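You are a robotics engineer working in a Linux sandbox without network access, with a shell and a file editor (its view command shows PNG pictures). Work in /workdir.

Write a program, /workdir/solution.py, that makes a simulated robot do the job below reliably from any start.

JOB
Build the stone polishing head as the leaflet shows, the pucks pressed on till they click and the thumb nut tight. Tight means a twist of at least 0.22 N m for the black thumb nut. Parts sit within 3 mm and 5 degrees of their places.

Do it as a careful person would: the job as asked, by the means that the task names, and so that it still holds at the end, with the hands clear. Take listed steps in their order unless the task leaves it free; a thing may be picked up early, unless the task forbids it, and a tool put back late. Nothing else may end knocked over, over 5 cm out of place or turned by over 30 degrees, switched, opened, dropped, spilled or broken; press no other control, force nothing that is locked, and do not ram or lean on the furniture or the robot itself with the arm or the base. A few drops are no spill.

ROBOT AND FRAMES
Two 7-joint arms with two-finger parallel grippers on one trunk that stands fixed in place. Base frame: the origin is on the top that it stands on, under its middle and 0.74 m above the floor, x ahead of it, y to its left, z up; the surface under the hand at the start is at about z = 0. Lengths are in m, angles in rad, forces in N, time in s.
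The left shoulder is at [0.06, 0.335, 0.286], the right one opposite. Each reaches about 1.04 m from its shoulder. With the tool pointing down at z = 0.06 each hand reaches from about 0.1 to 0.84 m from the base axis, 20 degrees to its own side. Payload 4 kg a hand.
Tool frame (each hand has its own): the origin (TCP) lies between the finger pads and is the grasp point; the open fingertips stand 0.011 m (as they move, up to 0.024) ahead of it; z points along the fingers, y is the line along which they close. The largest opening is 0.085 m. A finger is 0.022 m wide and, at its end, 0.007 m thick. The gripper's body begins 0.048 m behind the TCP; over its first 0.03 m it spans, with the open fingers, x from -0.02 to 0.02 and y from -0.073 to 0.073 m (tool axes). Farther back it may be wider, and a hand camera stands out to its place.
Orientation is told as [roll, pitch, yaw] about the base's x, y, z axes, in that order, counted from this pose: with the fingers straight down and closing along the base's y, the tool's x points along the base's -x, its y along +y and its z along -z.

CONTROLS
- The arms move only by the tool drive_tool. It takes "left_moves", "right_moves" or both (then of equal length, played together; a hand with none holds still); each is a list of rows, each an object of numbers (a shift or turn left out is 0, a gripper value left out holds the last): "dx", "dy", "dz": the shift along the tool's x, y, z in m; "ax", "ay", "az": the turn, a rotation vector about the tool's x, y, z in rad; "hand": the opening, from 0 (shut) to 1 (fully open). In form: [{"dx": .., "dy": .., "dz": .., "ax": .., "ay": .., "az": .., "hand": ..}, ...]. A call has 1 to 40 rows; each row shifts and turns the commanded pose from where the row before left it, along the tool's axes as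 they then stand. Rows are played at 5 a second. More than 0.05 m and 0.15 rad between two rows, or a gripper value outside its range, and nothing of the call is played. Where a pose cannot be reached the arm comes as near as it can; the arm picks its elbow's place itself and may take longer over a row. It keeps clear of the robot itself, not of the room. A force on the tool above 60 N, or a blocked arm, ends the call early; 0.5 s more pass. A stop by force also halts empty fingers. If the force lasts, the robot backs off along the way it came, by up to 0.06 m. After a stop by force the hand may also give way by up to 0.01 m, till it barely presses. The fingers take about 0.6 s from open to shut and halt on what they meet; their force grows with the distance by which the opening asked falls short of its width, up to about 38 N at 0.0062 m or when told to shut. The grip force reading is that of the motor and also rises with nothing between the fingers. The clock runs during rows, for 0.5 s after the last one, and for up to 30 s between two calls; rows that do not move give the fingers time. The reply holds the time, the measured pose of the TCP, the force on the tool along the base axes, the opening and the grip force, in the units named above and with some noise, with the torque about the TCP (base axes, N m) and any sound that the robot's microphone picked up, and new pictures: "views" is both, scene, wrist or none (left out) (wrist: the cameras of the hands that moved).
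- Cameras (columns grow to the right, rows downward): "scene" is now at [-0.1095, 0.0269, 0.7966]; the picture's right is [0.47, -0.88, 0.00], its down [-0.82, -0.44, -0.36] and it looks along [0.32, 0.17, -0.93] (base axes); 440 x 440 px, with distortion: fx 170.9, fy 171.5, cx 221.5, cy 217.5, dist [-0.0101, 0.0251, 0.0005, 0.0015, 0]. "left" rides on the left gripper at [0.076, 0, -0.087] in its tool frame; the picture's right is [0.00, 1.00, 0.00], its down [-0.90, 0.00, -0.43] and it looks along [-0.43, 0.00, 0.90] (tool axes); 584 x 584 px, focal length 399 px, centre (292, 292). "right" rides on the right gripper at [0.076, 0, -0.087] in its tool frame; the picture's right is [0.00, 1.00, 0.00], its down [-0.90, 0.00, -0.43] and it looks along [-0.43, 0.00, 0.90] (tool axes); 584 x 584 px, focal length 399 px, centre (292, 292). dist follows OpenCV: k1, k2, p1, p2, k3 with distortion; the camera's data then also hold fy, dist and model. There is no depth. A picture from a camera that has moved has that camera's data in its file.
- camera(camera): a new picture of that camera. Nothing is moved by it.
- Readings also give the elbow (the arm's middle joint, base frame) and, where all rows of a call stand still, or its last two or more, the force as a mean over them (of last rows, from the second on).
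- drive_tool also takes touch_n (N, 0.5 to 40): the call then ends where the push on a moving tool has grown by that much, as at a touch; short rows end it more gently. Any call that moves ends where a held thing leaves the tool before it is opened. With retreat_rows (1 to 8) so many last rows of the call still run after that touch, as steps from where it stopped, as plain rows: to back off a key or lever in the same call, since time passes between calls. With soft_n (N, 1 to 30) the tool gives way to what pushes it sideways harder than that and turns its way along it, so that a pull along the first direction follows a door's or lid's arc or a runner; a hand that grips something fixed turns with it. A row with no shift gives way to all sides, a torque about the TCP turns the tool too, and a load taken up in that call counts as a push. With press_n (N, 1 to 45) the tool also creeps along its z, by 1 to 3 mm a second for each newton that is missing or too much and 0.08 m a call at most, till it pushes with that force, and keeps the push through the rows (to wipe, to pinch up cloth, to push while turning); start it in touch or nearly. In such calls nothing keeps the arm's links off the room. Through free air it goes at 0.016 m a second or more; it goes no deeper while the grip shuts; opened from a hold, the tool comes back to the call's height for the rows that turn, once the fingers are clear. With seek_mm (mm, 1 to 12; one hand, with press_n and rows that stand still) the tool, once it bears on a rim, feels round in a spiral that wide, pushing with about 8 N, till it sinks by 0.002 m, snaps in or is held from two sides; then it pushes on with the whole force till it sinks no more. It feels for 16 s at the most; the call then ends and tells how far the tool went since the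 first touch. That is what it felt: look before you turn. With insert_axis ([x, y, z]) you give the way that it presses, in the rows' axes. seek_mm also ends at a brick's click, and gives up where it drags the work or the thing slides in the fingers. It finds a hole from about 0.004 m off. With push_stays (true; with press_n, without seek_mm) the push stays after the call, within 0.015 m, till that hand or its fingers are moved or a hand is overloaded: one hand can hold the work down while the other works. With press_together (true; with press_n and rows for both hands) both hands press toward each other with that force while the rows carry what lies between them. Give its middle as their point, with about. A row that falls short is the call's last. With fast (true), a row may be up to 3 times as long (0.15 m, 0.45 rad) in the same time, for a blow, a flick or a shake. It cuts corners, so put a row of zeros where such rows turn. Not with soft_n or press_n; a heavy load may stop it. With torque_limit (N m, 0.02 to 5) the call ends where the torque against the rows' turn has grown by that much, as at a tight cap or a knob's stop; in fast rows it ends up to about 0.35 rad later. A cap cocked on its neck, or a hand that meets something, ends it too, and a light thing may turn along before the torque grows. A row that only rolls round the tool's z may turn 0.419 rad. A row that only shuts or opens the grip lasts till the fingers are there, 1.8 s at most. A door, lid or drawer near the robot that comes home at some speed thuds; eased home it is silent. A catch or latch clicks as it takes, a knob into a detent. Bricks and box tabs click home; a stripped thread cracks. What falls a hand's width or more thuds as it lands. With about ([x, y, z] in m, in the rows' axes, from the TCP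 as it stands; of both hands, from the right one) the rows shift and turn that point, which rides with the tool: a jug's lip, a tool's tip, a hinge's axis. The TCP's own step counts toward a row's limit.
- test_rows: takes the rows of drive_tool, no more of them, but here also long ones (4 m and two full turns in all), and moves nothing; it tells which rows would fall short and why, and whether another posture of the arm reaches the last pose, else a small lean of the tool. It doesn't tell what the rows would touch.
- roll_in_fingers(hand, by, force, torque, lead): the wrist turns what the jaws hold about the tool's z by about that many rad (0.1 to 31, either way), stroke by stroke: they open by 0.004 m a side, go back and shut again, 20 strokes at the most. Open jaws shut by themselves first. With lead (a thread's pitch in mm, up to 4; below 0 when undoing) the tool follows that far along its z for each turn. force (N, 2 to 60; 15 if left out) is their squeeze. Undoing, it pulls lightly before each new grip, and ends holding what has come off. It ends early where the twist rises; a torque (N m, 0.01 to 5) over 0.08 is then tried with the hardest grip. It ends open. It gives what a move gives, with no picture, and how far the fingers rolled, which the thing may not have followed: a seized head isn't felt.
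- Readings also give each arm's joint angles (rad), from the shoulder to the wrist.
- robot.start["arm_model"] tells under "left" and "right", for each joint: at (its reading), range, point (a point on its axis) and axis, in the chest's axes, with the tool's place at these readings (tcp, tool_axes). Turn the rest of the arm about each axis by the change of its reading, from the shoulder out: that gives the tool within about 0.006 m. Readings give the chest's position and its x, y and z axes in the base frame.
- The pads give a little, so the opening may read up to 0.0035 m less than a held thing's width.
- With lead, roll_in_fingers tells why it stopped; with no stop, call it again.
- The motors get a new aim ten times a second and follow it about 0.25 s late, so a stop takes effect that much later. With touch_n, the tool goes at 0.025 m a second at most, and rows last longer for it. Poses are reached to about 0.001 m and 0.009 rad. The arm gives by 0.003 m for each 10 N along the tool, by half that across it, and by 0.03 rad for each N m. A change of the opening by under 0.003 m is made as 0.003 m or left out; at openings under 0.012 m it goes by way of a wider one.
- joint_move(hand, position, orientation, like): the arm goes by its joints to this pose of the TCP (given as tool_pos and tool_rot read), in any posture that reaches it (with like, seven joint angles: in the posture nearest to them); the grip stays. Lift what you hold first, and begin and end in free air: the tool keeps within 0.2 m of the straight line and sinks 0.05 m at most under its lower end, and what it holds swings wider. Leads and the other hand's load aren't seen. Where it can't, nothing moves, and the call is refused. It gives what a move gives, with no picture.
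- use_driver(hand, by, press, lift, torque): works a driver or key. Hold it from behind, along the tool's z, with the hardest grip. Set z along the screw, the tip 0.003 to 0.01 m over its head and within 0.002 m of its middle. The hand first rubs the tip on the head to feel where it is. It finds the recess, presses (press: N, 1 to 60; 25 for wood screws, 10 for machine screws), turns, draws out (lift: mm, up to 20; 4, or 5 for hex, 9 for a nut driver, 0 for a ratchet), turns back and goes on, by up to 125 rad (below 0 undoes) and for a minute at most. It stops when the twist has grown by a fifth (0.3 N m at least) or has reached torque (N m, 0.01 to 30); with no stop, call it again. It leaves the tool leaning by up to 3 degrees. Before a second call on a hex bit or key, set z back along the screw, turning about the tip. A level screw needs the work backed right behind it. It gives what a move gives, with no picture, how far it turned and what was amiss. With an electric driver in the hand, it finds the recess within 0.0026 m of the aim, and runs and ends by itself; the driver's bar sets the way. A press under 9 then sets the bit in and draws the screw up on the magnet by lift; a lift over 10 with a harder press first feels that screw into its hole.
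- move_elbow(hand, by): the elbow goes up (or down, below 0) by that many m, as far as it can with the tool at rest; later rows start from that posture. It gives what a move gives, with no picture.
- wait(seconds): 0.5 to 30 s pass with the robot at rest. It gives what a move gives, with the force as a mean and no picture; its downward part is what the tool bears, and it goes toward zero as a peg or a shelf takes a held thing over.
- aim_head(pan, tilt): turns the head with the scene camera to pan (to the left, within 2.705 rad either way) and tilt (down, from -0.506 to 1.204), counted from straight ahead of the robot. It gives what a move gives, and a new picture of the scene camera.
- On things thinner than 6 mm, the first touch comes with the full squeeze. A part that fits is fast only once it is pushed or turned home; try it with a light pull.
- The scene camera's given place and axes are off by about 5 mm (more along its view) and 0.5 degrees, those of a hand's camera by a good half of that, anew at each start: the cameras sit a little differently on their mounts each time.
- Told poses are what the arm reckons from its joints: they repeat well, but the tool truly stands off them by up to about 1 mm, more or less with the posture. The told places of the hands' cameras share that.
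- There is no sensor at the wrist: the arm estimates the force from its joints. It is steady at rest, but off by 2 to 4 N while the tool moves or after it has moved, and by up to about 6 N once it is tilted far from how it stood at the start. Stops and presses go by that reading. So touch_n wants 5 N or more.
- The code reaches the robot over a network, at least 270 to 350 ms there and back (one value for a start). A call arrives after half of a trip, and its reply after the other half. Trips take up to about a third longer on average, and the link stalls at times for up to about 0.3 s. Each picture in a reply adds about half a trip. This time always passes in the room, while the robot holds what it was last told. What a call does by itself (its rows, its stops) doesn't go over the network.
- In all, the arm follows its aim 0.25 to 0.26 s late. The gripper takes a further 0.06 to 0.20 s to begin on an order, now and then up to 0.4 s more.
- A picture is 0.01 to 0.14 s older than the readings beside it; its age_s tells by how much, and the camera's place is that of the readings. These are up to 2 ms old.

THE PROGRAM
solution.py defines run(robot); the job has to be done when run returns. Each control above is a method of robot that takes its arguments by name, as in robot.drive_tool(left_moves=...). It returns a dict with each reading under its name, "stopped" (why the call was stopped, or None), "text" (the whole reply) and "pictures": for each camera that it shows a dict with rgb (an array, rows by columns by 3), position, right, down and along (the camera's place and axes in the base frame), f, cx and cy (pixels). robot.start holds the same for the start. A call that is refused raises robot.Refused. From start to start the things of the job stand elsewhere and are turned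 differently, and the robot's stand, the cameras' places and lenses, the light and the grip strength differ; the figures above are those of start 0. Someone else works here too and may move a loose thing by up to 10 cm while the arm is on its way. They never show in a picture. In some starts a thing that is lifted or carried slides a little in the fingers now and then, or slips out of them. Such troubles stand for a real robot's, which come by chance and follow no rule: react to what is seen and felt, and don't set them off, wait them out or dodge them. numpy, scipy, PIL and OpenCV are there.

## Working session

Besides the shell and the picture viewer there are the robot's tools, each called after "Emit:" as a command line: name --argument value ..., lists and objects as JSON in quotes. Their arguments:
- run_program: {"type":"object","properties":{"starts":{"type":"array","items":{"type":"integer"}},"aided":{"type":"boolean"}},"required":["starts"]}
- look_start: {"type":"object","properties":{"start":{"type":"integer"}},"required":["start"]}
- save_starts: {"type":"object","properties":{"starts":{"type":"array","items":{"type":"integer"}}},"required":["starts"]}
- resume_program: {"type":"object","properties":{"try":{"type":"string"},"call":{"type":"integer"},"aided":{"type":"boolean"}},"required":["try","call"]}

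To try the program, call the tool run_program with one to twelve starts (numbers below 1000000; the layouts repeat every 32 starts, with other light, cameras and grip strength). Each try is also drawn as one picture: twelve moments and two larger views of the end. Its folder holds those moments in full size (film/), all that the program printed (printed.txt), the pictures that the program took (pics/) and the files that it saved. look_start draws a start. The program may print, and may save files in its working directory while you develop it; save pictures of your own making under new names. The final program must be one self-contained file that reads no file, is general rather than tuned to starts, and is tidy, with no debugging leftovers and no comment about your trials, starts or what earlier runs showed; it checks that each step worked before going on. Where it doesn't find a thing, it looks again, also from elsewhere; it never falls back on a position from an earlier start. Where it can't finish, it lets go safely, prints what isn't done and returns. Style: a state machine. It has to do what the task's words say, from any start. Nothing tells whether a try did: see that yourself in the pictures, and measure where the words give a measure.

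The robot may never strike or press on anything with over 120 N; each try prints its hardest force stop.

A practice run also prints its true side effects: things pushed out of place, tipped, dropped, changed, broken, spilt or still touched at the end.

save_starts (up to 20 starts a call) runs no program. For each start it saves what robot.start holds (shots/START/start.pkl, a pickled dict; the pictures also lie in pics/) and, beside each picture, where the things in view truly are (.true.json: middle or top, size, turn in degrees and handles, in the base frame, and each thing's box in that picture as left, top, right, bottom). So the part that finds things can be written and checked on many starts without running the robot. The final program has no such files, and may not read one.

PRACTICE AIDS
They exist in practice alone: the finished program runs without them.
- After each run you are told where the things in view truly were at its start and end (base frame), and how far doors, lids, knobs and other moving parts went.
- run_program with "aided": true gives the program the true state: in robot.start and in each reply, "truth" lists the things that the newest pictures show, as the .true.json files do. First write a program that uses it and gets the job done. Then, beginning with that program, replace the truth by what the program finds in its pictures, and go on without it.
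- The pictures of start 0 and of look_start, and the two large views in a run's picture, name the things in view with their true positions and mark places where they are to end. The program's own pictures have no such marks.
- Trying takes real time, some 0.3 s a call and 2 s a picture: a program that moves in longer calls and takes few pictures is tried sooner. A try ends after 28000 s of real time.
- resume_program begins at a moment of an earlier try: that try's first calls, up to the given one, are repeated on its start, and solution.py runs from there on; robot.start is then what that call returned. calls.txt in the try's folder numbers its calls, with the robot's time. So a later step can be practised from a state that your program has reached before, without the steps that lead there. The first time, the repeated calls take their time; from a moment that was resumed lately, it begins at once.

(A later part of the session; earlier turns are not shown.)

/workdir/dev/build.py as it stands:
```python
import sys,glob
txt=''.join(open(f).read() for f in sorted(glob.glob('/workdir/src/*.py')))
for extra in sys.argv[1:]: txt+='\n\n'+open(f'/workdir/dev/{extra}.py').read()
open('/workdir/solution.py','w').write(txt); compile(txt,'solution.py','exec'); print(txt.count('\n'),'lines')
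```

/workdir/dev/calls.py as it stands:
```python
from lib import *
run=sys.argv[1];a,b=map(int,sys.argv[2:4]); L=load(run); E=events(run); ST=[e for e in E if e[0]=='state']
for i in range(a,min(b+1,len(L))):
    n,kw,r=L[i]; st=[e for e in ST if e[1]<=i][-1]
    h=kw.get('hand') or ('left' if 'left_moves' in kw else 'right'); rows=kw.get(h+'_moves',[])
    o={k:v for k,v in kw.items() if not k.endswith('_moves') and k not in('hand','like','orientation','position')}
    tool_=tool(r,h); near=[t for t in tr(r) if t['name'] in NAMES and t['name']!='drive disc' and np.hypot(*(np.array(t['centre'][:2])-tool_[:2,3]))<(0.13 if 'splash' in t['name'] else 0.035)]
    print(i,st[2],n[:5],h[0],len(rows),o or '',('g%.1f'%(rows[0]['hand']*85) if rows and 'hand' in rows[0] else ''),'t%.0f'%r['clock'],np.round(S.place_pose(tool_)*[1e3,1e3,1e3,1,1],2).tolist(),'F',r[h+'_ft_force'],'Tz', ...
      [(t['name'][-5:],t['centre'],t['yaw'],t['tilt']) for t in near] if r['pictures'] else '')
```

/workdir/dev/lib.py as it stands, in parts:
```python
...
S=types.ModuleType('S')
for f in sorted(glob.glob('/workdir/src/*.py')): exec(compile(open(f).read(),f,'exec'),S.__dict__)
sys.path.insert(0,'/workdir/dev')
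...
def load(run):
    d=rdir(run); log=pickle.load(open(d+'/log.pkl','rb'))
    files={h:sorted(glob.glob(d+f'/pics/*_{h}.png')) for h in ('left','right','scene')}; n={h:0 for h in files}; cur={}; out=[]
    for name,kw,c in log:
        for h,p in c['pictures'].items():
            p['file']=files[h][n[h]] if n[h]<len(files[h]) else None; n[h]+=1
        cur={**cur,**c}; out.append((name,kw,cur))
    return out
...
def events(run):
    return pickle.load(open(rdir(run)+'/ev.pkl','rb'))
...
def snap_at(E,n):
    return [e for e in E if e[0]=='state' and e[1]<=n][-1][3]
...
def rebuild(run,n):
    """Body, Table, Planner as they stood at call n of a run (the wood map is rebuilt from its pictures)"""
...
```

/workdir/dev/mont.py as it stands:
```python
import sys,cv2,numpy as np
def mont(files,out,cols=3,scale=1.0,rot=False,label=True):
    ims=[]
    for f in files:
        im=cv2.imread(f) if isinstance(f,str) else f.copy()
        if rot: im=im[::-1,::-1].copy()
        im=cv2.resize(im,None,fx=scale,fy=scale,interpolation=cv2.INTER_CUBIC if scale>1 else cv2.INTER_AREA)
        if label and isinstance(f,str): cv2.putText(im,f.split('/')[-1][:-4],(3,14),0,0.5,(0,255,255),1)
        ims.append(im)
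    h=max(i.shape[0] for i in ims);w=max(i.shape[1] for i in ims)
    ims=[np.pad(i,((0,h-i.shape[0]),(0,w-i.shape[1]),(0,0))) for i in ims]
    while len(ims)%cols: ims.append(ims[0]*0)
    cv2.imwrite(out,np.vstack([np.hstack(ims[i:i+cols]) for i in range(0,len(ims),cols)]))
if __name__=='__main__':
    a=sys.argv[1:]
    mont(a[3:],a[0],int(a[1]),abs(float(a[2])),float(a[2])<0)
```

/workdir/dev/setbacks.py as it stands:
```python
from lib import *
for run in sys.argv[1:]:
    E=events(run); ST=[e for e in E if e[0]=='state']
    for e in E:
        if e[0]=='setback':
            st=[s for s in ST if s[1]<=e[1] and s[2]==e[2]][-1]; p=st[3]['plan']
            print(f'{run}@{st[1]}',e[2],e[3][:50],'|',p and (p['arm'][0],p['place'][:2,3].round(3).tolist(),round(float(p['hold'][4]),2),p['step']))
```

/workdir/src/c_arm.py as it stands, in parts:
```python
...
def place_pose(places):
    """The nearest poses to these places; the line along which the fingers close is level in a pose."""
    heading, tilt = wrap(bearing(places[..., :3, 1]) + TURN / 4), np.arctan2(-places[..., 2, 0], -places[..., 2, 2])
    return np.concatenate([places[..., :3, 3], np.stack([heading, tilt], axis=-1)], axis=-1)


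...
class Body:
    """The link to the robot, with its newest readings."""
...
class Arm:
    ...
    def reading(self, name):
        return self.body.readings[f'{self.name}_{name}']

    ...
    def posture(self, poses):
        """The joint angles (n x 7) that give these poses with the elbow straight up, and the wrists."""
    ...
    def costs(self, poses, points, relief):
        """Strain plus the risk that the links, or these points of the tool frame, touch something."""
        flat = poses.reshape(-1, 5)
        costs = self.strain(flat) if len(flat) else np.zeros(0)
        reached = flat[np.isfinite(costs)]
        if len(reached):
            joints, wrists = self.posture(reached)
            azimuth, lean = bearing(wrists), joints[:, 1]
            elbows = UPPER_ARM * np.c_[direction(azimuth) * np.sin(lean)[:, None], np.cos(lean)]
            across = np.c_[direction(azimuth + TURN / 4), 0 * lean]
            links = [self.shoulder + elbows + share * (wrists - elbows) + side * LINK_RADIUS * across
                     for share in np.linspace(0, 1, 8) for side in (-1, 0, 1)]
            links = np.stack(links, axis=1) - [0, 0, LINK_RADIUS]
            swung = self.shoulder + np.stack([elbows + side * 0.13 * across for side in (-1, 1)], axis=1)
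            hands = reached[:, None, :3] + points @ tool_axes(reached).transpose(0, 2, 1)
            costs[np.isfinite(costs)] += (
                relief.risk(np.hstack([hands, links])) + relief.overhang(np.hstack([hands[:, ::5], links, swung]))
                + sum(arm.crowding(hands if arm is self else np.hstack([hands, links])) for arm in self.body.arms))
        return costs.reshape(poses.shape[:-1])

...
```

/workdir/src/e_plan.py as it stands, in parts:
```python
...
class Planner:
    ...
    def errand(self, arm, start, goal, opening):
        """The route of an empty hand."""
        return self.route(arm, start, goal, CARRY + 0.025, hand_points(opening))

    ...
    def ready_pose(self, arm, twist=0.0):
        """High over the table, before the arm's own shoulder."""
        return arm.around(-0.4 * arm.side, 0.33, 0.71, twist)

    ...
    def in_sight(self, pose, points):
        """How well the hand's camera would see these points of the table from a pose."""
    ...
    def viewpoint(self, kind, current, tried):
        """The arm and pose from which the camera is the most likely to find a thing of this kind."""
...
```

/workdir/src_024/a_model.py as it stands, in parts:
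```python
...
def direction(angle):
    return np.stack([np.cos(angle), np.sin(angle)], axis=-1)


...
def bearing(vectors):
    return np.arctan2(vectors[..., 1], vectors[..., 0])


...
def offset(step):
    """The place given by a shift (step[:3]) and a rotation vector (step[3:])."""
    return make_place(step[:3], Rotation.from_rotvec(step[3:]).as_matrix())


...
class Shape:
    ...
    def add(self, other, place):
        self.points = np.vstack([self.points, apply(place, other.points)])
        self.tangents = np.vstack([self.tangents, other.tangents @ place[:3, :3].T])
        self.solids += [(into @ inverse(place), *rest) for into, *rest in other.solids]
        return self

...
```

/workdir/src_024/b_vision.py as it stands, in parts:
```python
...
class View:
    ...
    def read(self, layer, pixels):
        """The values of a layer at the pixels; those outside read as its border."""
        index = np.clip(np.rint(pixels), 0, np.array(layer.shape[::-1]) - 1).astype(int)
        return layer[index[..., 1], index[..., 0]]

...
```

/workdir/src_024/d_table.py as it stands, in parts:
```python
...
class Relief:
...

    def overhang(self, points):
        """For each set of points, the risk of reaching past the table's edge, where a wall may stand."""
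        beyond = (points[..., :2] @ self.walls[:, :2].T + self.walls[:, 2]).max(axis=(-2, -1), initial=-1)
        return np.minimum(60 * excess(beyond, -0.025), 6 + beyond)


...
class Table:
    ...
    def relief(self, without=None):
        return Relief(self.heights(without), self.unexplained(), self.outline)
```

Emit:
run_program --starts '[182,214,218,197,203,213,193,199]' --aided true

```text
start 182: the program ran to its end; ended at 1085 s after 442 calls; force stops 0; side effects: none; picture: runs/029_start182/film.png
truly, at the start (base frame, m): drive disc middle [0.476, 0.03, 0.022], turned -179.0 degrees; red cushion ring middle [0.096, -0.002, 0.005], turned -26.0 degrees; red cushion ring middle [0.216, 0.193, 0.005], turned 157.0 degrees; red cushion ring middle [0.482, 0.257, 0.005], turned -116.0 degrees; blue brush block middle [0.176, -0.076, 0.017], turned -20.0 degrees; blue brush block middle [0.253, 0.278, 0.017], turned 126.0 degrees; blue brush block middle [0.118, 0.091, 0.017], turned 177.0 degrees; brass clamp washer middle [0.223, 0.077, 0.005], turned 90.0 degrees; yellow splash ring middle [0.723, 0.133, 0.014], turned 90.0 degrees; green polishing puck middle [0.315, 0.102, 0.011], turned 117.0 degrees; green polishing puck middle [0.279, -0.019, 0.011], turned 54.0 degrees; green polishing puck middle [0.236, -0.206, 0.011], turned -98.0 degrees; black thumb nut middle [0.089, -0.099, 0.008], turned 12.0 degrees; polishing head leaflet middle [0.591, -0.252, 0.133], turned 171.0 degrees
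truly, at the end (base frame, m): drive disc middle [0.476, 0.029, 0.022], turned -179.0 degrees; red cushion ring middle [0.415, 0.063, 0.023], turned -2.0 degrees; red cushion ring middle [0.536, 0.065, 0.023], turned 118.0 degrees; blue brush block middle [0.525, 0.003, 0.035], turned -30.0 degrees; blue brush block middle [0.476, 0.084, 0.035], turned 91.0 degrees; blue brush block middle [0.43, 0.002, 0.035], turned -150.0 degrees; brass clamp washer middle [0.477, 0.03, 0.028], turned 51.0 degrees; yellow splash ring middle [0.476, 0.03, 0.021], turned 11.0 degrees; green polishing puck middle [0.536, 0.065, 0.039], turned 96.0 degrees; green polishing puck middle [0.415, 0.063, 0.039], turned 44.0 degrees; green polishing puck middle [0.478, -0.041, 0.039], turned -67.0 degrees; black thumb nut middle [0.476, 0.029, 0.041], turned 47.0 degrees
search: stopped in row 10 (right hand): the arm was blocked (forearm on something outside); the commanded pose is now the measured one
The polishing head is built.
calls 443 pics 86 cpu 106

start 214: the program ran to its end; ended at 970 s after 432 calls; force stops 0; side effects: none; picture: runs/029_start214/film.png
truly, at the start (base frame, m): drive disc middle [0.476, 0.03, 0.022], turned -179.0 degrees; red cushion ring middle [0.096, -0.002, 0.005], turned -26.0 degrees; red cushion ring middle [0.216, 0.194, 0.005], turned 157.0 degrees; red cushion ring middle [0.482, 0.258, 0.005], turned -116.0 degrees; blue brush block middle [0.176, -0.076, 0.017], turned -20.0 degrees; blue brush block middle [0.253, 0.278, 0.017], turned 126.0 degrees; blue brush block middle [0.118, 0.091, 0.017], turned 177.0 degrees; brass clamp washer middle [0.223, 0.077, 0.005], turned 90.0 degrees; yellow splash ring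 middle [0.723, 0.133, 0.014], turned 90.0 degrees; green polishing puck middle [0.314, 0.102, 0.011], turned 117.0 degrees; green polishing puck middle [0.279, -0.019, 0.011], turned 54.0 degrees; green polishing puck middle [0.236, -0.206, 0.011], turned -98.0 degrees; black thumb nut middle [0.089, -0.099, 0.008], turned 12.0 degrees; polishing head leaflet middle [0.591, -0.252, 0.133], turned 171.0 degrees
truly, at the end (base frame, m): drive disc middle [0.475, 0.028, 0.022], turned -179.0 degrees; red cushion ring middle [0.414, 0.062, 0.023], turned -104.0 degrees; blue brush block middle [0.523, 0.001, 0.035], turned -30.0 degrees; blue brush block middle [0.474, 0.082, 0.035], turned 91.0 degrees; blue brush block middle [0.427, 0.0, 0.035], turned -149.0 degrees; brass clamp washer middle [0.475, 0.028, 0.028], turned -10.0 degrees; yellow splash ring middle [0.475, 0.028, 0.021], turned 15.0 degrees; green polishing puck middle [0.535, 0.063, 0.039], turned 94.0 degrees; green polishing puck middle [0.414, 0.062, 0.039], turned 57.0 degrees; green polishing puck middle [0.476, -0.042, 0.039], turned -67.0 degrees; black thumb nut middle [0.475, 0.028, 0.041], turned 1.0 degrees
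approach: the puck is not where it was
The polishing head is built.
calls 433 pics 86 cpu 83

start 218: the program ran to its end; ended at 1070 s after 455 calls; force stops 0; side effects: none; picture: runs/029_start218/film.png
truly, at the start (base frame, m): drive disc middle [0.439, -0.015, 0.022], turned -16.0 degrees; red cushion ring middle [0.122, 0.252, 0.005], turned 167.0 degrees; red cushion ring middle [0.105, -0.105, 0.005], turned -29.0 degrees; red cushion ring middle [0.249, 0.22, 0.005], turned -64.0 degrees; blue brush block middle [0.383, 0.208, 0.017], turned 143.0 degrees; blue brush block middle [0.223, 0.341, 0.017], turned -111.0 degrees; blue brush block middle [0.11, 0.003, 0.017], turned 13.0 degrees; brass clamp washer middle [0.042, 0.124, 0.005], turned -30.0 degrees; yellow splash ring middle [0.739, -0.008, 0.014], turned 124.0 degrees; green polishing puck middle [0.261, 0.006, 0.011], turned -82.0 degrees; green polishing puck middle [0.238, -0.083, 0.011], turned -113.0 degrees; green polishing puck middle [0.105, -0.212, 0.011], turned 80.0 degrees; black thumb nut middle [0.198, 0.098, 0.008], turned 9.0 degrees; polishing head leaflet middle [0.466, -0.317, 0.133], turned -174.0 degrees
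truly, at the end (base frame, m): drive disc middle [0.438, -0.015, 0.022], turned -16.0 degrees; red cushion ring middle [0.457, 0.052, 0.023], turned -79.0 degrees; red cushion ring middle [0.487, -0.065, 0.023], turned 4.0 degrees; red cushion ring middle [0.371, -0.033, 0.023], turned -120.0 degrees; blue brush block middle [0.4, 0.024, 0.035], turned 134.0 degrees; blue brush block middle [0.492, -0.002, 0.035], turned 15.0 degrees; blue brush block middle [0.424, -0.068, 0.035], turned -106.0 degrees; brass clamp washer middle [0.438, -0.015, 0.028], turned -35.0 degrees; yellow splash ring middle [0.438, -0.016, 0.021], turned 159.0 degrees; green polishing puck middle [0.457, 0.052, 0.039], turned -96.0 degrees; green polishing puck middle [0.371, -0.033, 0.039], turned -117.0 degrees; green polishing puck middle [0.487, -0.065, 0.039], turned -26.0 degrees; black thumb nut middle [0.438, -0.015, 0.041], turned -40.0 degrees
The polishing head is built.
calls 456 pics 89 cpu 94

start 197: the program ran to its end; ended at 1178 s after 513 calls; force stops 0; side effects: none; picture: runs/029_start197/film.png
truly, at the start (base frame, m): drive disc middle [0.51, 0.05, 0.022], turned 94.0 degrees; red cushion ring middle [0.258, 0.127, 0.005], turned 45.0 degrees; red cushion ring middle [0.256, -0.065, 0.005], turned -4.0 degrees; red cushion ring middle [0.092, 0.047, 0.005], turned 7.0 degrees; blue brush block middle [0.235, 0.013, 0.017], turned -160.0 degrees; blue brush block middle [0.137, -0.045, 0.017], turned -142.0 degrees; blue brush block middle [0.222, 0.218, 0.017], turned -33.0 degrees; brass clamp washer middle [0.333, 0.037, 0.005], turned -17.0 degrees; yellow splash ring middle [0.795, 0.068, 0.014], turned -113.0 degrees; green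 polishing puck middle [0.347, 0.277, 0.011], turned -67.0 degrees; green polishing puck middle [0.034, 0.234, 0.011], turned -32.0 degrees; green polishing puck middle [0.025, -0.12, 0.011], turned 42.0 degrees; black thumb nut middle [0.153, -0.119, 0.008], turned -139.0 degrees; polishing head leaflet middle [0.533, -0.284, 0.133], turned 178.0 degrees
truly, at the end (base frame, m): drive disc middle [0.499, 0.114, 0.022], turned 95.0 degrees; red cushion ring middle [0.43, 0.108, 0.023], turned 41.0 degrees; blue brush block middle [0.468, 0.158, 0.035], turned 125.0 degrees; blue brush block middle [0.554, 0.119, 0.035], turned 4.0 degrees; blue brush block middle [0.476, 0.064, 0.035], turned -115.0 degrees; brass clamp washer middle [0.5, 0.114, 0.028], turned -3.0 degrees; yellow splash ring middle [0.5, 0.113, 0.021], turned 143.0 degrees; green polishing puck middle [0.54, 0.056, 0.039], turned -93.0 degrees; green polishing puck middle [0.43, 0.107, 0.039], turned 33.0 degrees; green polishing puck middle [0.529, 0.177, 0.039], turned 48.0 degrees; black thumb nut middle [0.499, 0.114, 0.041], turned -53.0 degrees
align: the drive disc is not where it was
insert: the brush block did not go in
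The polishing head is built.
calls 514 pics 100 cpu 120

start 203: the program ran to its end; ended at 1099 s after 494 calls; force stops 0; side effects: none; picture: runs/029_start203/film.png
truly, at the start (base frame, m): drive disc middle [0.244, 0.584, 0.022], turned -93.0 degrees; red cushion ring middle [-0.055, 0.382, 0.005], turned 86.0 degrees; red cushion ring middle [0.281, 0.425, 0.005], turned -88.0 degrees; red cushion ring middle [0.119, 0.213, 0.005], turned 23.0 degrees; blue brush block middle [0.359, 0.34, 0.017], turned -84.0 degrees; blue brush block middle [0.296, 0.138, 0.017], turned -79.0 degrees; blue brush block middle [0.328, 0.238, 0.017], turned -153.0 degrees; brass clamp washer middle [0.002, 0.467, 0.005], turned 61.0 degrees; yellow splash ring middle [0.189, 0.885, 0.014], turned 39.0 degrees; green polishing puck middle [0.23, 0.275, 0.011], turned 13.0 degrees; green polishing puck middle [0.211, 0.135, 0.011], turned -178.0 degrees; black thumb nut middle [0.257, 0.057, 0.008], turned -87.0 degrees; polishing head leaflet middle [0.576, 0.525, 0.133], turned -93.0 degrees; blue lens middle [0.314, -0.075, 0.013], turned -90.0 degrees; white reflector middle [0.242, -0.075, 0.015], turned -90.0 degrees; parts rest middle [0.242, -0.075, 0.005], turned -90.0 degrees
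truly, at the end (base frame, m): drive disc middle [0.244, 0.584, 0.022], turned -93.0 degrees; red cushion ring middle [0.205, 0.525, 0.023], turned -50.0 degrees; red cushion ring middle [0.213, 0.646, 0.023], turned 150.0 degrees; blue brush block middle [0.268, 0.536, 0.035], turned -63.0 degrees; blue brush block middle [0.274, 0.63, 0.035], turned 57.0 degrees; blue brush block middle [0.19, 0.587, 0.035], turned 177.0 degrees; brass clamp washer middle [0.244, 0.583, 0.028], turned 9.0 degrees; yellow splash ring middle [0.244, 0.583, 0.021], turned 26.0 degrees; green polishing puck middle [0.213, 0.646, 0.039], turned 99.0 degrees; green polishing puck middle [0.314, 0.58, 0.039], turned -81.0 degrees; green polishing puck middle [0.206, 0.525, 0.039], turned 28.0 degrees; black thumb nut middle [0.244, 0.584, 0.041], turned 85.0 degrees
The polishing head is built.
calls 495 pics 95 cpu 78

start 213: the program ran to its end; ended at 1312 s after 595 calls; force stops 0; side effects: none; picture: runs/029_start213/film.png
truly, at the start (base frame, m): drive disc middle [0.249, 0.459, 0.022], turned -88.0 degrees; red cushion ring middle [0.413, 0.073, 0.005], turned 74.0 degrees; red cushion ring middle [0.152, 0.121, 0.005], turned -27.0 degrees; blue brush block middle [0.287, 0.277, 0.017], turned -165.0 degrees; blue brush block middle [0.054, 0.172, 0.017], turned 61.0 degrees; blue brush block middle [0.395, 0.209, 0.017], turned -143.0 degrees; brass clamp washer middle [-0.028, 0.164, 0.005], turned 97.0 degrees; yellow splash ring middle [0.175, 0.751, 0.014], turned -164.0 degrees; green polishing puck middle [0.414, 0.331, 0.011], turned 73.0 degrees; green polishing puck middle [0.253, 0.046, 0.011], turned 172.0 degrees; green polishing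 puck middle [-0.037, 0.325, 0.011], turned -116.0 degrees; black thumb nut middle [0.192, 0.237, 0.008], turned -173.0 degrees; polishing head leaflet middle [0.587, 0.538, 0.133], turned -96.0 degrees; blue lens middle [0.314, -0.175, 0.013], turned -90.0 degrees; white reflector middle [0.242, -0.175, 0.015], turned -90.0 degrees; parts rest middle [0.242, -0.175, 0.005], turned -90.0 degrees
truly, at the end (base frame, m): drive disc middle [0.249, 0.457, 0.022], turned -89.0 degrees; red cushion ring middle [0.216, 0.395, 0.023], turned 106.0 degrees; red cushion ring middle [0.319, 0.459, 0.023], turned 125.0 degrees; red cushion ring middle [0.212, 0.517, 0.023], turned 85.0 degrees; blue brush block middle [0.195, 0.456, 0.035], turned -179.0 degrees; blue brush block middle [0.278, 0.411, 0.035], turned -59.0 degrees; blue brush block middle [0.275, 0.505, 0.035], turned 62.0 degrees; brass clamp washer middle [0.25, 0.457, 0.028], turned -51.0 degrees; yellow splash ring middle [0.25, 0.458, 0.021], turned 107.0 degrees; green polishing puck middle [0.319, 0.459, 0.039], turned 94.0 degrees; green polishing puck middle [0.213, 0.517, 0.039], turned -77.0 degrees; green polishing puck middle [0.216, 0.396, 0.039], turned 94.0 degrees; black thumb nut middle [0.249, 0.457, 0.041], turned -118.0 degrees
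grasp: the cushion ring is not between the fingers
approach: the cushion ring is not where it was
grasp: the cushion ring is not between the fingers
The polishing head is built.
calls 596 pics 95 cpu 86

start 193: the program ran to its end; ended at 1208 s after 518 calls; force stops 0; side effects: none; picture: runs/029_start193/film.png
truly, at the start (base frame, m): drive disc middle [0.295, 0.564, 0.022], turned -91.0 degrees; red cushion ring middle [0.518, 0.181, 0.005], turned -79.0 degrees; red cushion ring middle [0.374, 0.394, 0.005], turned -16.0 degrees; red cushion ring middle [0.156, 0.375, 0.005], turned -66.0 degrees; blue brush block middle [0.324, 0.23, 0.017], turned -137.0 degrees; blue brush block middle [0.154, 0.219, 0.017], turned 9.0 degrees; blue brush block middle [0.359, 0.072, 0.017], turned -149.0 degrees; brass clamp washer middle [0.057, 0.443, 0.005], turned 46.0 degrees; yellow splash ring middle [0.31, 0.837, 0.014], turned 13.0 degrees; green polishing puck middle [0.52, 0.323, 0.011], turned -168.0 degrees; green polishing puck middle [0.297, 0.37, 0.011], turned -72.0 degrees; green polishing puck middle [0.438, 0.298, 0.011], turned 72.0 degrees; black thumb nut middle [0.114, 0.062, 0.008], turned -95.0 degrees; polishing head leaflet middle [0.61, 0.64, 0.133], turned -90.0 degrees; blue lens middle [0.314, -0.075, 0.013], turned -90.0 degrees; white reflector middle [0.242, -0.075, 0.015], turned -90.0 degrees
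truly, at the end (base frame, m): drive disc middle [0.294, 0.563, 0.022], turned -91.0 degrees; red cushion ring middle [0.26, 0.625, 0.023], turned -29.0 degrees; red cushion ring middle [0.258, 0.502, 0.023], turned -37.0 degrees; blue brush block middle [0.32, 0.516, 0.035], turned -61.0 degrees; blue brush block middle [0.322, 0.61, 0.035], turned 59.0 degrees; blue brush block middle [0.24, 0.564, 0.035], turned 179.0 degrees; brass clamp washer middle [0.294, 0.564, 0.028], turned -15.0 degrees; yellow splash ring middle [0.294, 0.564, 0.021], turned 3.0 degrees; green polishing puck middle [0.364, 0.562, 0.039], turned -129.0 degrees; green polishing puck middle [0.258, 0.503, 0.039], turned -43.0 degrees; green polishing puck middle [0.26, 0.624, 0.039], turned 132.0 degrees; black thumb nut middle [0.294, 0.563, 0.041], turned 88.0 degrees
approach: the cushion ring is not where it was
approach: there is no room for this hold on the washer
The polishing head is built.
calls 519 pics 101 cpu 77

start 199: the program ran to its end; ended at 1111 s after 494 calls; force stops 0; side effects: none; picture: runs/029_start199/film.png
truly, at the start (base frame, m): drive disc middle [0.34, 0.583, 0.022], turned 179.0 degrees; red cushion ring middle [0.348, 0.212, 0.005], turned -167.0 degrees; red cushion ring middle [0.565, 0.185, 0.005], turned -114.0 degrees; red cushion ring middle [0.089, 0.237, 0.005], turned 149.0 degrees; blue brush block middle [0.235, 0.174, 0.017], turned -99.0 degrees; blue brush block middle [0.415, 0.39, 0.017], turned -47.0 degrees; brass clamp washer middle [0.129, 0.072, 0.005], turned 44.0 degrees; yellow splash ring middle [0.293, 0.833, 0.014], turned 95.0 degrees; green polishing puck middle [0.303, 0.372, 0.011], turned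 153.0 degrees; green polishing puck middle [0.475, 0.166, 0.011], turned -46.0 degrees; green polishing puck middle [0.317, 0.055, 0.011], turned 82.0 degrees; black thumb nut middle [0.261, 0.254, 0.008], turned -79.0 degrees; polishing head leaflet middle [0.65, 0.553, 0.133], turned -81.0 degrees; blue lens middle [0.364, -0.125, 0.013], turned -90.0 degrees; white reflector middle [0.292, -0.125, 0.015], turned -90.0 degrees; parts rest middle [0.292, -0.125, 0.005], turned -90.0 degrees
truly, at the end (base frame, m): drive disc middle [0.34, 0.583, 0.022], turned 179.0 degrees; red cushion ring middle [0.28, 0.619, 0.023], turned -41.0 degrees; red cushion ring middle [0.339, 0.513, 0.023], turned -163.0 degrees; blue brush block middle [0.293, 0.557, 0.035], turned -151.0 degrees; blue brush block middle [0.387, 0.555, 0.035], turned -32.0 degrees; blue brush block middle [0.342, 0.637, 0.035], turned 89.0 degrees; brass clamp washer middle [0.341, 0.584, 0.028], turned 153.0 degrees; yellow splash ring middle [0.341, 0.583, 0.021], turned 74.0 degrees; green polishing puck middle [0.339, 0.513, 0.039], turned 171.0 degrees; green polishing puck middle [0.402, 0.617, 0.039], turned 13.0 degrees; green polishing puck middle [0.28, 0.619, 0.039], turned -153.0 degrees; black thumb nut middle [0.34, 0.583, 0.041], turned 34.0 degrees
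approach: the puck is not where it was
carry: stopped in row 10 (left hand): the held thing left the tool; the commanded pose is now the measured one
The polishing head is built.
calls 495 pics 91 cpu 77
```

```bash
cd /workdir/dev && python3 verify.py 29 | cut -c1-140; cat > t_blk.py <<'E'
from lib import *
np.set_printoptions(precision=2)
run=sys.argv[1];L=load(run);E=events(run)
i0=[i for i,l in enumerate(L) if 'blocked' in (l[2].get('stopped') or '')][0]; sn=snap_at(E,i0); print(i0,sn['outline'].tolist(),[(k,p[:2,3],round(w,2)) for k,p,w in sn['things']])
print([(e[1],e[2]) for e in E if e[0]=='state' and i0-8<e[1]<i0+25])
class R: start=L[0][2]
b=S.Body(R);a=b.arms[1]
for i in range(i0-3,i0+6):
    n,kw,r=L[i]; b.readings=r
    across=S.direction(S.bearing(a.wrist-a.shoulder)+S.TURN/4)
    print(i,n[:6],len(kw.get('right_moves',[])),a.pose,'el',np.array(a.reading('elbow')),'wr',a.wrist,'sw %.2f'%((a.reading('elbow')-a.shoulder)[:2]@across),np.array(a.reading('joint angles')),(r.get('stopped') or '')[:20])
b.readings=L[i0-1][2]; p=a.place; P=[]
for row in L[i0][1]['right_moves']:
    p=p@S.offset([row.get(k,0) for k in('dx','dy','dz','ax','ay','az')]); P.append(S.place_pose(p))
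P=np.array(P); print(P[[0,5,9,-1]])
E
python3 t_blk.py 29:182
```

```text
29:182 12 seen, worst 1.5 mm 1 deg clicks 3 twists [0.42, 0.53] screw calls 64 maxF 27 []
29:193 12 seen, worst 1.1 mm 0 deg clicks 3 twists [0.0, 0.37, 0.41] screw calls 100 maxF 21 []
29:197 12 seen, worst 1.4 mm 1 deg clicks 3 twists [0.4, 0.56] screw calls 64 maxF 22 []
29:199 12 seen, worst 1.5 mm 1 deg clicks 3 twists [0.53, 0.66] screw calls 82 maxF 21 []
29:203 12 seen, worst 1.1 mm 0 deg clicks 3 twists [0.29, 0.31, 0.54, 0.57] screw calls 76 maxF 23 []
29:213 12 seen, worst 1.4 mm 1 deg clicks 3 twists [0.56, 0.39] screw calls 130 maxF 24 []
29:214 12 seen, worst 1.3 mm 1 deg clicks 3 twists [0.13, 0.54, 0.6] screw calls 70 maxF 25 []
29:218 12 seen, worst 1.4 mm 1 deg clicks 3 twists [0.4] screw calls 64 maxF 22 []
308 [[-0.9999913198043626, -0.0041665712437137055, -0.7008689481208291], [0.004166616860361835, -0.999991319614295, -0.4597148444152901], [-0.004166616860361835, 0.999991319614295, -0.41205881314367454], [0.9999913198043626, 0.0041665712437137055, -0.9016377715512451]] [('puck', array([-0.09,  0.12]), np.float64(0.11)), ('splash ring', array([0.73, 0.13]), np.float64(0.44)), ('puck', array([-0.15,  0.14]), np.float64(0.12)), ('brush block', array([-0.12, -0.01]), np.float64(0.11)), ('washer', array([0.82, 0.2 ]), np.float64(0.07))]
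[(302, 'insert'), (303, 'release'), (305, 'check'), (307, 'choose'), (307, 'search'), (309, 'recover'), (311, 'choose'), (311, 'search'), (318, 'choose'), (323, 'approach'), (329, 'grasp')]
305 drive_ 1 [0.48 0.03 0.1  0.54 0.  ] el [ 0.28 -0.14  0.59] wr [0.48 0.03 0.41] sw 0.00 [ 0.73  0.77  0.04  1.41 -0.04  0.96 -0.14] 
306 drive_ 1 [0.48 0.03 0.1  0.54 0.  ] el [ 0.28 -0.14  0.59] wr [0.48 0.03 0.41] sw 0.00 [ 0.73  0.77  0.04  1.41 -0.04  0.96 -0.14] 
307 drive_ 12 [ 0.14 -0.08  0.17  1.9  -0.  ] el [ 0.1  -0.29  0.7 ] wr [ 0.14 -0.08  0.48] sw -0.03 [ 0.88  0.13 -0.43  2.26  0.08  0.77  0.54] 
308 drive_ 12 [ 0.04 -0.15  0.22  2.93 -0.  ] el [ 0.02 -0.41  0.7 ] wr [ 0.04 -0.14  0.53] sw 0.05 [ 1.04 -0.2  -0.51  2.31 -0.12  1.03  1.45] stopped in row 10 (r
309 drive_ 1 [ 0.04 -0.15  0.22  2.93 -0.  ] el [ 0.02 -0.41  0.7 ] wr [ 0.04 -0.14  0.53] sw 0.05 [ 1.04 -0.2  -0.51  2.31 -0.12  1.03  1.45] 
310 drive_ 2 [ 0.04 -0.15  0.22  2.93 -0.  ] el [ 0.02 -0.41  0.7 ] wr [ 0.04 -0.14  0.53] sw 0.05 [ 1.04 -0.2  -0.51  2.31 -0.12  1.03  1.45] 
311 drive_ 12 [ 0.2  -0.11  0.32  1.61 -0.  ] el [ 0.03 -0.36  0.7 ] wr [ 0.2  -0.11  0.62] sw 0.01 [ 0.66 -0.1  -0.32  1.92 -0.04  1.31  0.64] 
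312 joint_ 0 [ 0.28 -0.14  0.36  1.   -0.  ] el [ 0.05 -0.34  0.71] wr [ 0.28 -0.14  0.67] sw -0.00 [ 0.5  -0.03 -0.19  1.73 -0.    1.45  0.3 ] 
313 joint_ 0 [ 0.36 -0.2   0.4   0.4   0.  ] el [ 0.08 -0.33  0.71] wr [ 0.36 -0.2   0.71] sw -0.01 [ 0.35  0.04 -0.04  1.52  0.    1.58  0.01] 
[[ 0.12 -0.09  0.17  2.02  0.  ]
 [ 0.06 -0.14  0.21  2.63  0.  ]
 [ 0.02 -0.15  0.23  3.12  0.  ]
 [ 0.01 -0.14  0.24 -3.04  0.  ]]
```

```bash
cd /workdir/dev && cat > t_lean.py <<'E'
from lib import *
import collections
np.set_printoptions(precision=2)
rec=[]
for d in sorted(glob.glob('/workdir/runs/0[12]*_start*')):
    r=int(d.split('/')[-1][:3])
    if r<19 or r in(27,): continue
    run=f"{r}:{d.split('start')[1]}"
    try: L=load(run);E=events(run)
    except Exception: continue
    ST=[e for e in E if e[0]=='state']; out=ST[-1][3]['outline']; walls=out[out[:,0]>-.6]
    class R: start=L[0][2]
    b=S.Body(R); turned=len(walls)==3 and (abs(walls[:,1]*walls[:,2])[abs(walls[:,1])>.9]<.6).all()
    for i in range(20,len(L)):
        n,kw,r_=L[i]
        if n!='drive_tool': continue
        h='left' if 'left_moves' in kw else 'right'; a=b.arms[h=='right']; rows=kw[h+'_moves']
        if len(rows)<3: continue
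        b.readings=L[i-1][2]; p=a.place; P=[]
        for row in rows:
            p=p@S.offset([row.get(k,0) for k in('dx','dy','dz','ax','ay','az')]); P.append(S.place_pose(p))
        q,w=a.posture(np.array(P)); el=a.shoulder[:2]+S.UPPER_ARM*np.sin(q[:,1:2])*S.direction(S.bearing(w))
        ww=walls if not turned else walls[walls[:,1]<.5]
        b.readings=r_; real=-(ww[:,:2]@np.array(a.reading('elbow'))[:2]+ww[:,2]).max()
        rec.append((q[:,1].min(),-(el@ww[:,:2].T+ww[:,2]).max(),real,run,i,h,[e for e in ST if e[1]<=i][-1][2],P[q[:,1].argmin()][2]))
print(len(rec))
for x in sorted(rec)[:22]: print('lean %.2f clear %.2f real %.2f'%x[:3],*x[3:7],'z %.2f'%x[7])
print('least real clearance'); seen=set()
for x in sorted(rec,key=lambda x:x[2]):
    if x[3] not in seen and len(seen)<10: seen.add(x[3]); print('lean %.2f clear %.2f real %.2f'%x[:3],*x[3:7],'z %.2f'%x[7])
E
python3 t_lean.py
```

```text
8324
lean -0.20 clear 0.05 real 0.05 29:182 308 right search z 0.23
lean -0.19 clear 0.05 real 0.10 29:182 311 right search z 0.23
lean -0.12 clear 0.53 real 0.54 29:213 386 left approach z 0.28
lean -0.11 clear 0.67 real 0.68 20:75 161 left approach z 0.25
lean -0.08 clear 0.54 real 0.73 29:213 387 left approach z 0.22
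lean -0.06 clear 0.45 real 0.48 22:70 73 left carry z 0.24
lean -0.06 clear 0.41 real 0.47 22:70 30 left calibrate z 0.18
lean -0.06 clear 0.47 real 0.46 20:51 279 right search z 0.31
lean -0.05 clear 0.47 real 0.45 20:51 273 right search z 0.31
lean -0.05 clear 0.47 real 0.45 20:51 275 right search z 0.31
lean -0.05 clear 0.47 real 0.46 20:51 276 right search z 0.31
lean -0.05 clear 0.47 real 0.46 20:51 277 right search z 0.31
lean -0.05 clear 0.61 real 0.61 20:39 448 left search z 0.31
lean -0.05 clear 0.47 real 0.45 20:51 281 right search z 0.31
lean -0.05 clear 0.42 real 0.48 20:51 263 right search z 0.31
lean -0.05 clear 0.47 real 0.42 20:51 270 right search z 0.31
lean -0.05 clear 0.71 real 0.71 20:45 503 left search z 0.31
lean -0.05 clear 0.57 real 0.69 20:75 158 left search z 0.31
lean -0.05 clear 0.47 real 0.45 20:51 280 right search z 0.31
lean -0.05 clear 0.48 real 0.45 20:51 268 right search z 0.31
lean -0.05 clear 0.48 real 0.47 20:51 266 right search z 0.31
lean -0.05 clear 0.45 real 0.46 20:51 283 right give_up z 0.32
least real clearance
lean -0.20 clear 0.05 real 0.05 29:182 308 right search z 0.23
lean 0.04 clear 0.13 real 0.13 20:69 129 right choose z 0.40
lean 0.04 clear 0.13 real 0.13 21:34 398 right choose z 0.40
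lean 0.04 clear 0.13 real 0.13 29:218 454 right finish z 0.40
lean 0.04 clear 0.13 real 0.13 29:214 166 right choose z 0.40
lean 0.04 clear 0.14 real 0.13 22:54 345 right choose z 0.40
lean 0.04 clear 0.13 real 0.13 20:90 189 right choose z 0.40
lean 0.04 clear 0.14 real 0.13 29:197 168 right choose z 0.40
lean 0.04 clear 0.14 real 0.13 23:54 168 right choose z 0.40
lean 0.37 clear 0.17 real 0.17 21:46 417 left grasp z 0.08
```

```bash
cd /workdir && python3 - <<'E'
import glob
def sub(old,new):
    fs=[f for f in glob.glob('src/*.py') if old in open(f).read()]
    assert len(fs)==1 and open(fs[0]).read().count(old)==1,(old,fs)
    s=open(fs[0]).read(); open(fs[0],'w').write(s.replace(old,new))
sub('''    def overhang(self, points):
        """For each set of points, the risk of reaching past the table's edge, where a wall may stand."""
        beyond = (points[..., :2] @ self.walls[:, :2].T + self.walls[:, 2]).max(axis=(-2, -1), initial=-1)
        return''','''    def beyond(self, points):
        """How far the points lie past the table's edge, where a wall may stand."""
        return (points[..., :2] @ self.walls[:, :2].T + self.walls[:, 2]).max(axis=-1, initial=-1)

    def overhang(self, points):
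        """For each set of points, the risk of meeting a wall."""
        beyond = self.beyond(points).max(axis=-1)
        return''')
sub('''            costs[np.isfinite(costs)] += (
                relief.risk''','''            backed = (lean < 0) & (relief.beyond(self.shoulder + elbows) > -0.11)  # The elbow leans back to a wall.
            costs[np.isfinite(costs)] += np.where(backed, np.inf, 0) + (
                relief.risk''')
E
cd dev && cat > t_vp.py <<'E'
from lib import *
np.set_printoptions(precision=2)
run='29:182'; b,tb,pl,d=rebuild(run,307); tried=[]; a=b.arms[1]
for k in range(5):
    arm,pose=pl.viewpoint(S.NUT,a,tried); tried.append(pose); tb.doubt[pl.in_sight(pose,S.GROUND)>0]*=.5
    legs=pl.errand(arm,a.pose if arm is a else pl.ready_pose(arm),pose,.085)
    q,w=arm.posture(np.vstack(legs)); print(arm.name,pose,'least lean %.2f'%q[:,1].min(),'sees nut %.1f'%pl.in_sight(pose,np.array([.089,-.099,0])))
E
python3 t_vp.py; python3 calls.py 29:213 120 122 | cut -c1-150; python3 setbacks.py 29 2>/dev/null | cut -c1-170 | head -20
```

```text
right [0.09 0.12 0.31 1.06 0.  ] least lean 0.34 sees nut 4.2
right [0.09 0.12 0.31 1.94 0.  ] least lean 0.34 sees nut 4.1
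right [ 0.61 -0.16  0.31  1.62  0.  ] least lean 0.67 sees nut 0.0
left [ 0.09 -0.12  0.31 -1.06  0.  ] least lean 0.09 sees nut 6.0
right [0.09 0.12 0.31 0.18 0.  ] least lean 0.34 sees nut 4.6
120 grasp drive l 11 {'touch_n': 8.0}  t276 [-18.0, 437.0, 29.7, 1.57, 0.44] F [-1.7, -0.3, 0.8] Tz 0.22 w55.9   
121 grasp drive l 2   t277 [-17.0, 437.6, 26.3, 1.56, 0.44] F [-1.5, 0.0, 0.8] Tz 0.29 w55.9   
122 grasp drive l 1  g46.0 t278 [-17.0, 437.6, 26.4, 1.56, 0.44] F [-1.6, 0.1, 0.9] Tz 0.29 w45.9   
29@60 approach the cushion ring is not where it was | ('l', [0.374, 0.398], 0.0, 2)
29@318 approach there is no room for this hold on the washer | ('l', [0.057, 0.443], 0.44, None)
```

```bash
cd /workdir/dev && python3 - <<'E'
from lib import *
for run in('29:213','29:197'):
    print(run,[(e[1],e[2],e[3][:40]) for e in events(run) if e[0]=='setback'])
E
```

```text
29:213 [(94, 'grasp', 'the cushion ring is not between the fing'), (100, 'approach', 'the cushion ring is not where it was'), (113, 'grasp', 'the cushion ring is not between the fing')]
29:197 [(55, 'align', 'the drive disc is not where it was'), (332, 'insert', 'the brush block did not go in')]
```

```bash
cd /workdir/dev && python3 calls.py 29:213 86 93 | cut -c1-190; python3 calls.py 29:213 104 114 | cut -c1-230; python3 calls.py 29:197 321 333 | cut -c1-210
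```

```text
86 approach move_ l 0 {'by': 0.2}  t216 [63.6, 426.9, 76.6, 1.57, 0.58] F [-1.3, -0.4, -1.0] Tz 0.24 w56.2  ['left hand out of reach, approached as far as the arm can: row 1'] 
87 approach drive l 1 {'views': 'wrist'}  t217 [63.6, 426.8, 76.6, 1.57, 0.58] F [-1.2, -0.4, -1.0] Tz 0.22 w56.2   [(' ring', [0.065, 0.421, 0.005], -157.0, 0)]
88 grasp drive l 2   t219 [65.5, 427.1, 66.4, 1.57, 0.58] F [-2.0, 0.2, -0.5] Tz 0.34 w56.2   
89 grasp drive l 11 {'touch_n': 8.0}  t222 [65.5, 426.4, 29.5, 1.57, 0.58] F [-1.4, 0.6, -0.3] Tz 0.26 w56.2   
90 grasp drive l 2   t223 [65.6, 427.6, 26.6, 1.58, 0.58] F [-1.9, 0.3, 0.6] Tz 0.26 w56.2   
91 grasp drive l 1  g46.0 t224 [65.6, 427.6, 26.6, 1.58, 0.58] F [-1.9, 0.3, 0.6] Tz 0.26 w46.2   
92 grasp drive l 1  g41.0 t226 [65.6, 427.6, 26.6, 1.58, 0.58] F [-1.9, 0.2, 0.7] Tz 0.26 w41.4   
93 grasp drive l 3   t227 [65.6, 427.6, 26.6, 1.58, 0.58] F [-1.8, 0.4, 0.6] Tz 0.25 w41.4   
104 approach move_ l 0 {'by': 0.2}  t248 [-20.0, 436.1, 93.4, 2.1, 0.44] F [-0.8, 1.0, -0.4] Tz 0.04 w56.2  ['left hand out of reach, approached as far as the arm can: row 1'] 
105 approach drive l 2   t249 [-19.0, 437.2, 76.6, 2.1, 0.44] F [-0.9, 0.0, 0.6] Tz 0.14 w56.2   
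106 approach drive l 1 {'views': 'wrist'}  t250 [-19.0, 437.2, 76.7, 2.1, 0.44] F [-1.0, -0.1, 0.7] Tz 0.15 w56.2   [(' ring', [-0.018, 0.433, 0.005], -163.0, 0)]
107 grasp drive l 2   t252 [-20.1, 436.3, 66.4, 2.1, 0.44] F [-2.7, 0.7, 0.8] Tz 0.32 w56.2   
108 grasp drive l 11 {'touch_n': 8.0}  t255 [-20.1, 436.3, 29.8, 2.1, 0.44] F [-1.3, 0.2, 1.0] Tz 0.18 w56.2   
109 grasp drive l 2   t256 [-20.2, 437.4, 27.1, 2.09, 0.44] F [-0.3, 1.2, 0.0] Tz 0.07 w56.2   
110 grasp drive l 1  g46.0 t257 [-20.2, 437.3, 27.0, 2.09, 0.44] F [-0.2, 0.7, 0.1] Tz 0.07 w46.2   
111 grasp drive l 1  g41.0 t259 [-20.2, 437.3, 27.2, 2.09, 0.44] F [-0.6, 0.7, 0.4] Tz 0.06 w42.9 stopped in row 1 (left hand): the held thing left the tool; the commanded pose is now the measured one  
112 grasp drive l 3   t261 [-20.2, 437.3, 27.2, 2.09, 0.44] F [-0.5, 0.8, 0.3] Tz 0.06 w42.9   
113 recover drive l 1  g48.9 t262 [-20.2, 437.3, 27.2, 2.09, 0.44] F [-0.6, 0.8, 0.3] Tz 0.06 w48.8   
114 recover drive l 8   t264 [-20.0, 437.2, 127.7, 2.09, 0.44] F [0.6, 0.0, -0.9] Tz -0.04 w48.8   
321 grasp drive r 2   t704 [233.6, 211.3, 31.0, 2.56, -0.0] F [0.8, -0.1, -0.4] Tz 0.09 w40.3   
322 grasp drive r 1  g0.0 t706 [233.6, 211.3, 31.0, 2.56, -0.0] F [0.6, 0.0, -0.3] Tz 0.1 w28.0   
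323 grasp drive r 1 {'views': 'wrist'}  t707 [233.6, 211.3, 31.0, 2.56, 0.0] F [1.0, 0.0, -0.4] Tz 0.11 w28.0   [('block', [0.222, 0.218, 0.017], -33.0, 0)]
324 carry drive r 3   t708 [233.4, 211.1, 51.3, 2.56, 0.0] F [2.0, 1.2, -0.6] Tz -0.06 w28.0   
325 carry drive r 3   t710 [232.9, 211.1, 98.9, 2.56, 0.0] F [1.7, 1.0, -1.0] Tz -0.03 w28.0   
326 carry drive r 13   t713 [470.8, 52.3, 98.9, 1.14, -0.0] F [1.3, 0.6, -1.1] Tz 0.17 w28.0   
327 align drive r 1 {'views': 'wrist'}  t714 [470.6, 52.6, 99.1, 1.14, -0.0] F [1.1, 0.9, -1.2] Tz 0.17 w28.0   [('block', [0.476, 0.065, 0.085], -114.0, 1)]
328 align drive r 5 {'touch_n': 10}  t717 [470.5, 52.0, 55.4, 1.13, -0.0] F [1.4, 0.2, -0.4] Tz 0.21 w28.0   
329 align drive r 1 {'views': 'wrist'}  t718 [470.7, 52.0, 55.6, 1.13, -0.0] F [1.5, 0.2, -0.4] Tz 0.2 w28.0   [('block', [0.475, 0.064, 0.042], -115.0, 0)]
330 insert drive r 8 {'touch_n': 8.0}  t721 [471.1, 51.9, 48.9, 1.13, -0.0] F [0.9, 0.3, 0.8] Tz 0.25 w28.0 stopped in row 7 (right hand): the force on the tool changed by as much as was asked; the commanded po
331 insert drive r 3 {'press_n': 12, 'seek_mm': 3, 'insert_axis': [-4.336808689942018e-19, 0.006999942833473392, 0.9999755001000414]}  t728 [470.1, 51.1, 49.3, 1.13, -0.02] F [1.2, 0.4, -0.2] Tz 0.07 w28.0 stop
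332 carry drive r 3   t730 [470.0, 51.4, 69.4, 1.14, -0.02] F [1.6, 0.7, -1.5] Tz -0.21 w28.0   
333 carry drive r 2   t731 [469.9, 51.3, 98.8, 1.13, -0.02] F [0.7, 0.4, -0.6] Tz 0.1 w28.0   
```

```bash
cd /workdir && python3 dev/build.py && awk 'length>120' solution.py | wc -l && cp -r src src_030 && md5sum solution.py
```

```text
1990 lines
0
b48c7f6fa9ef8f17e50a90b9116d0f39  solution.py
```

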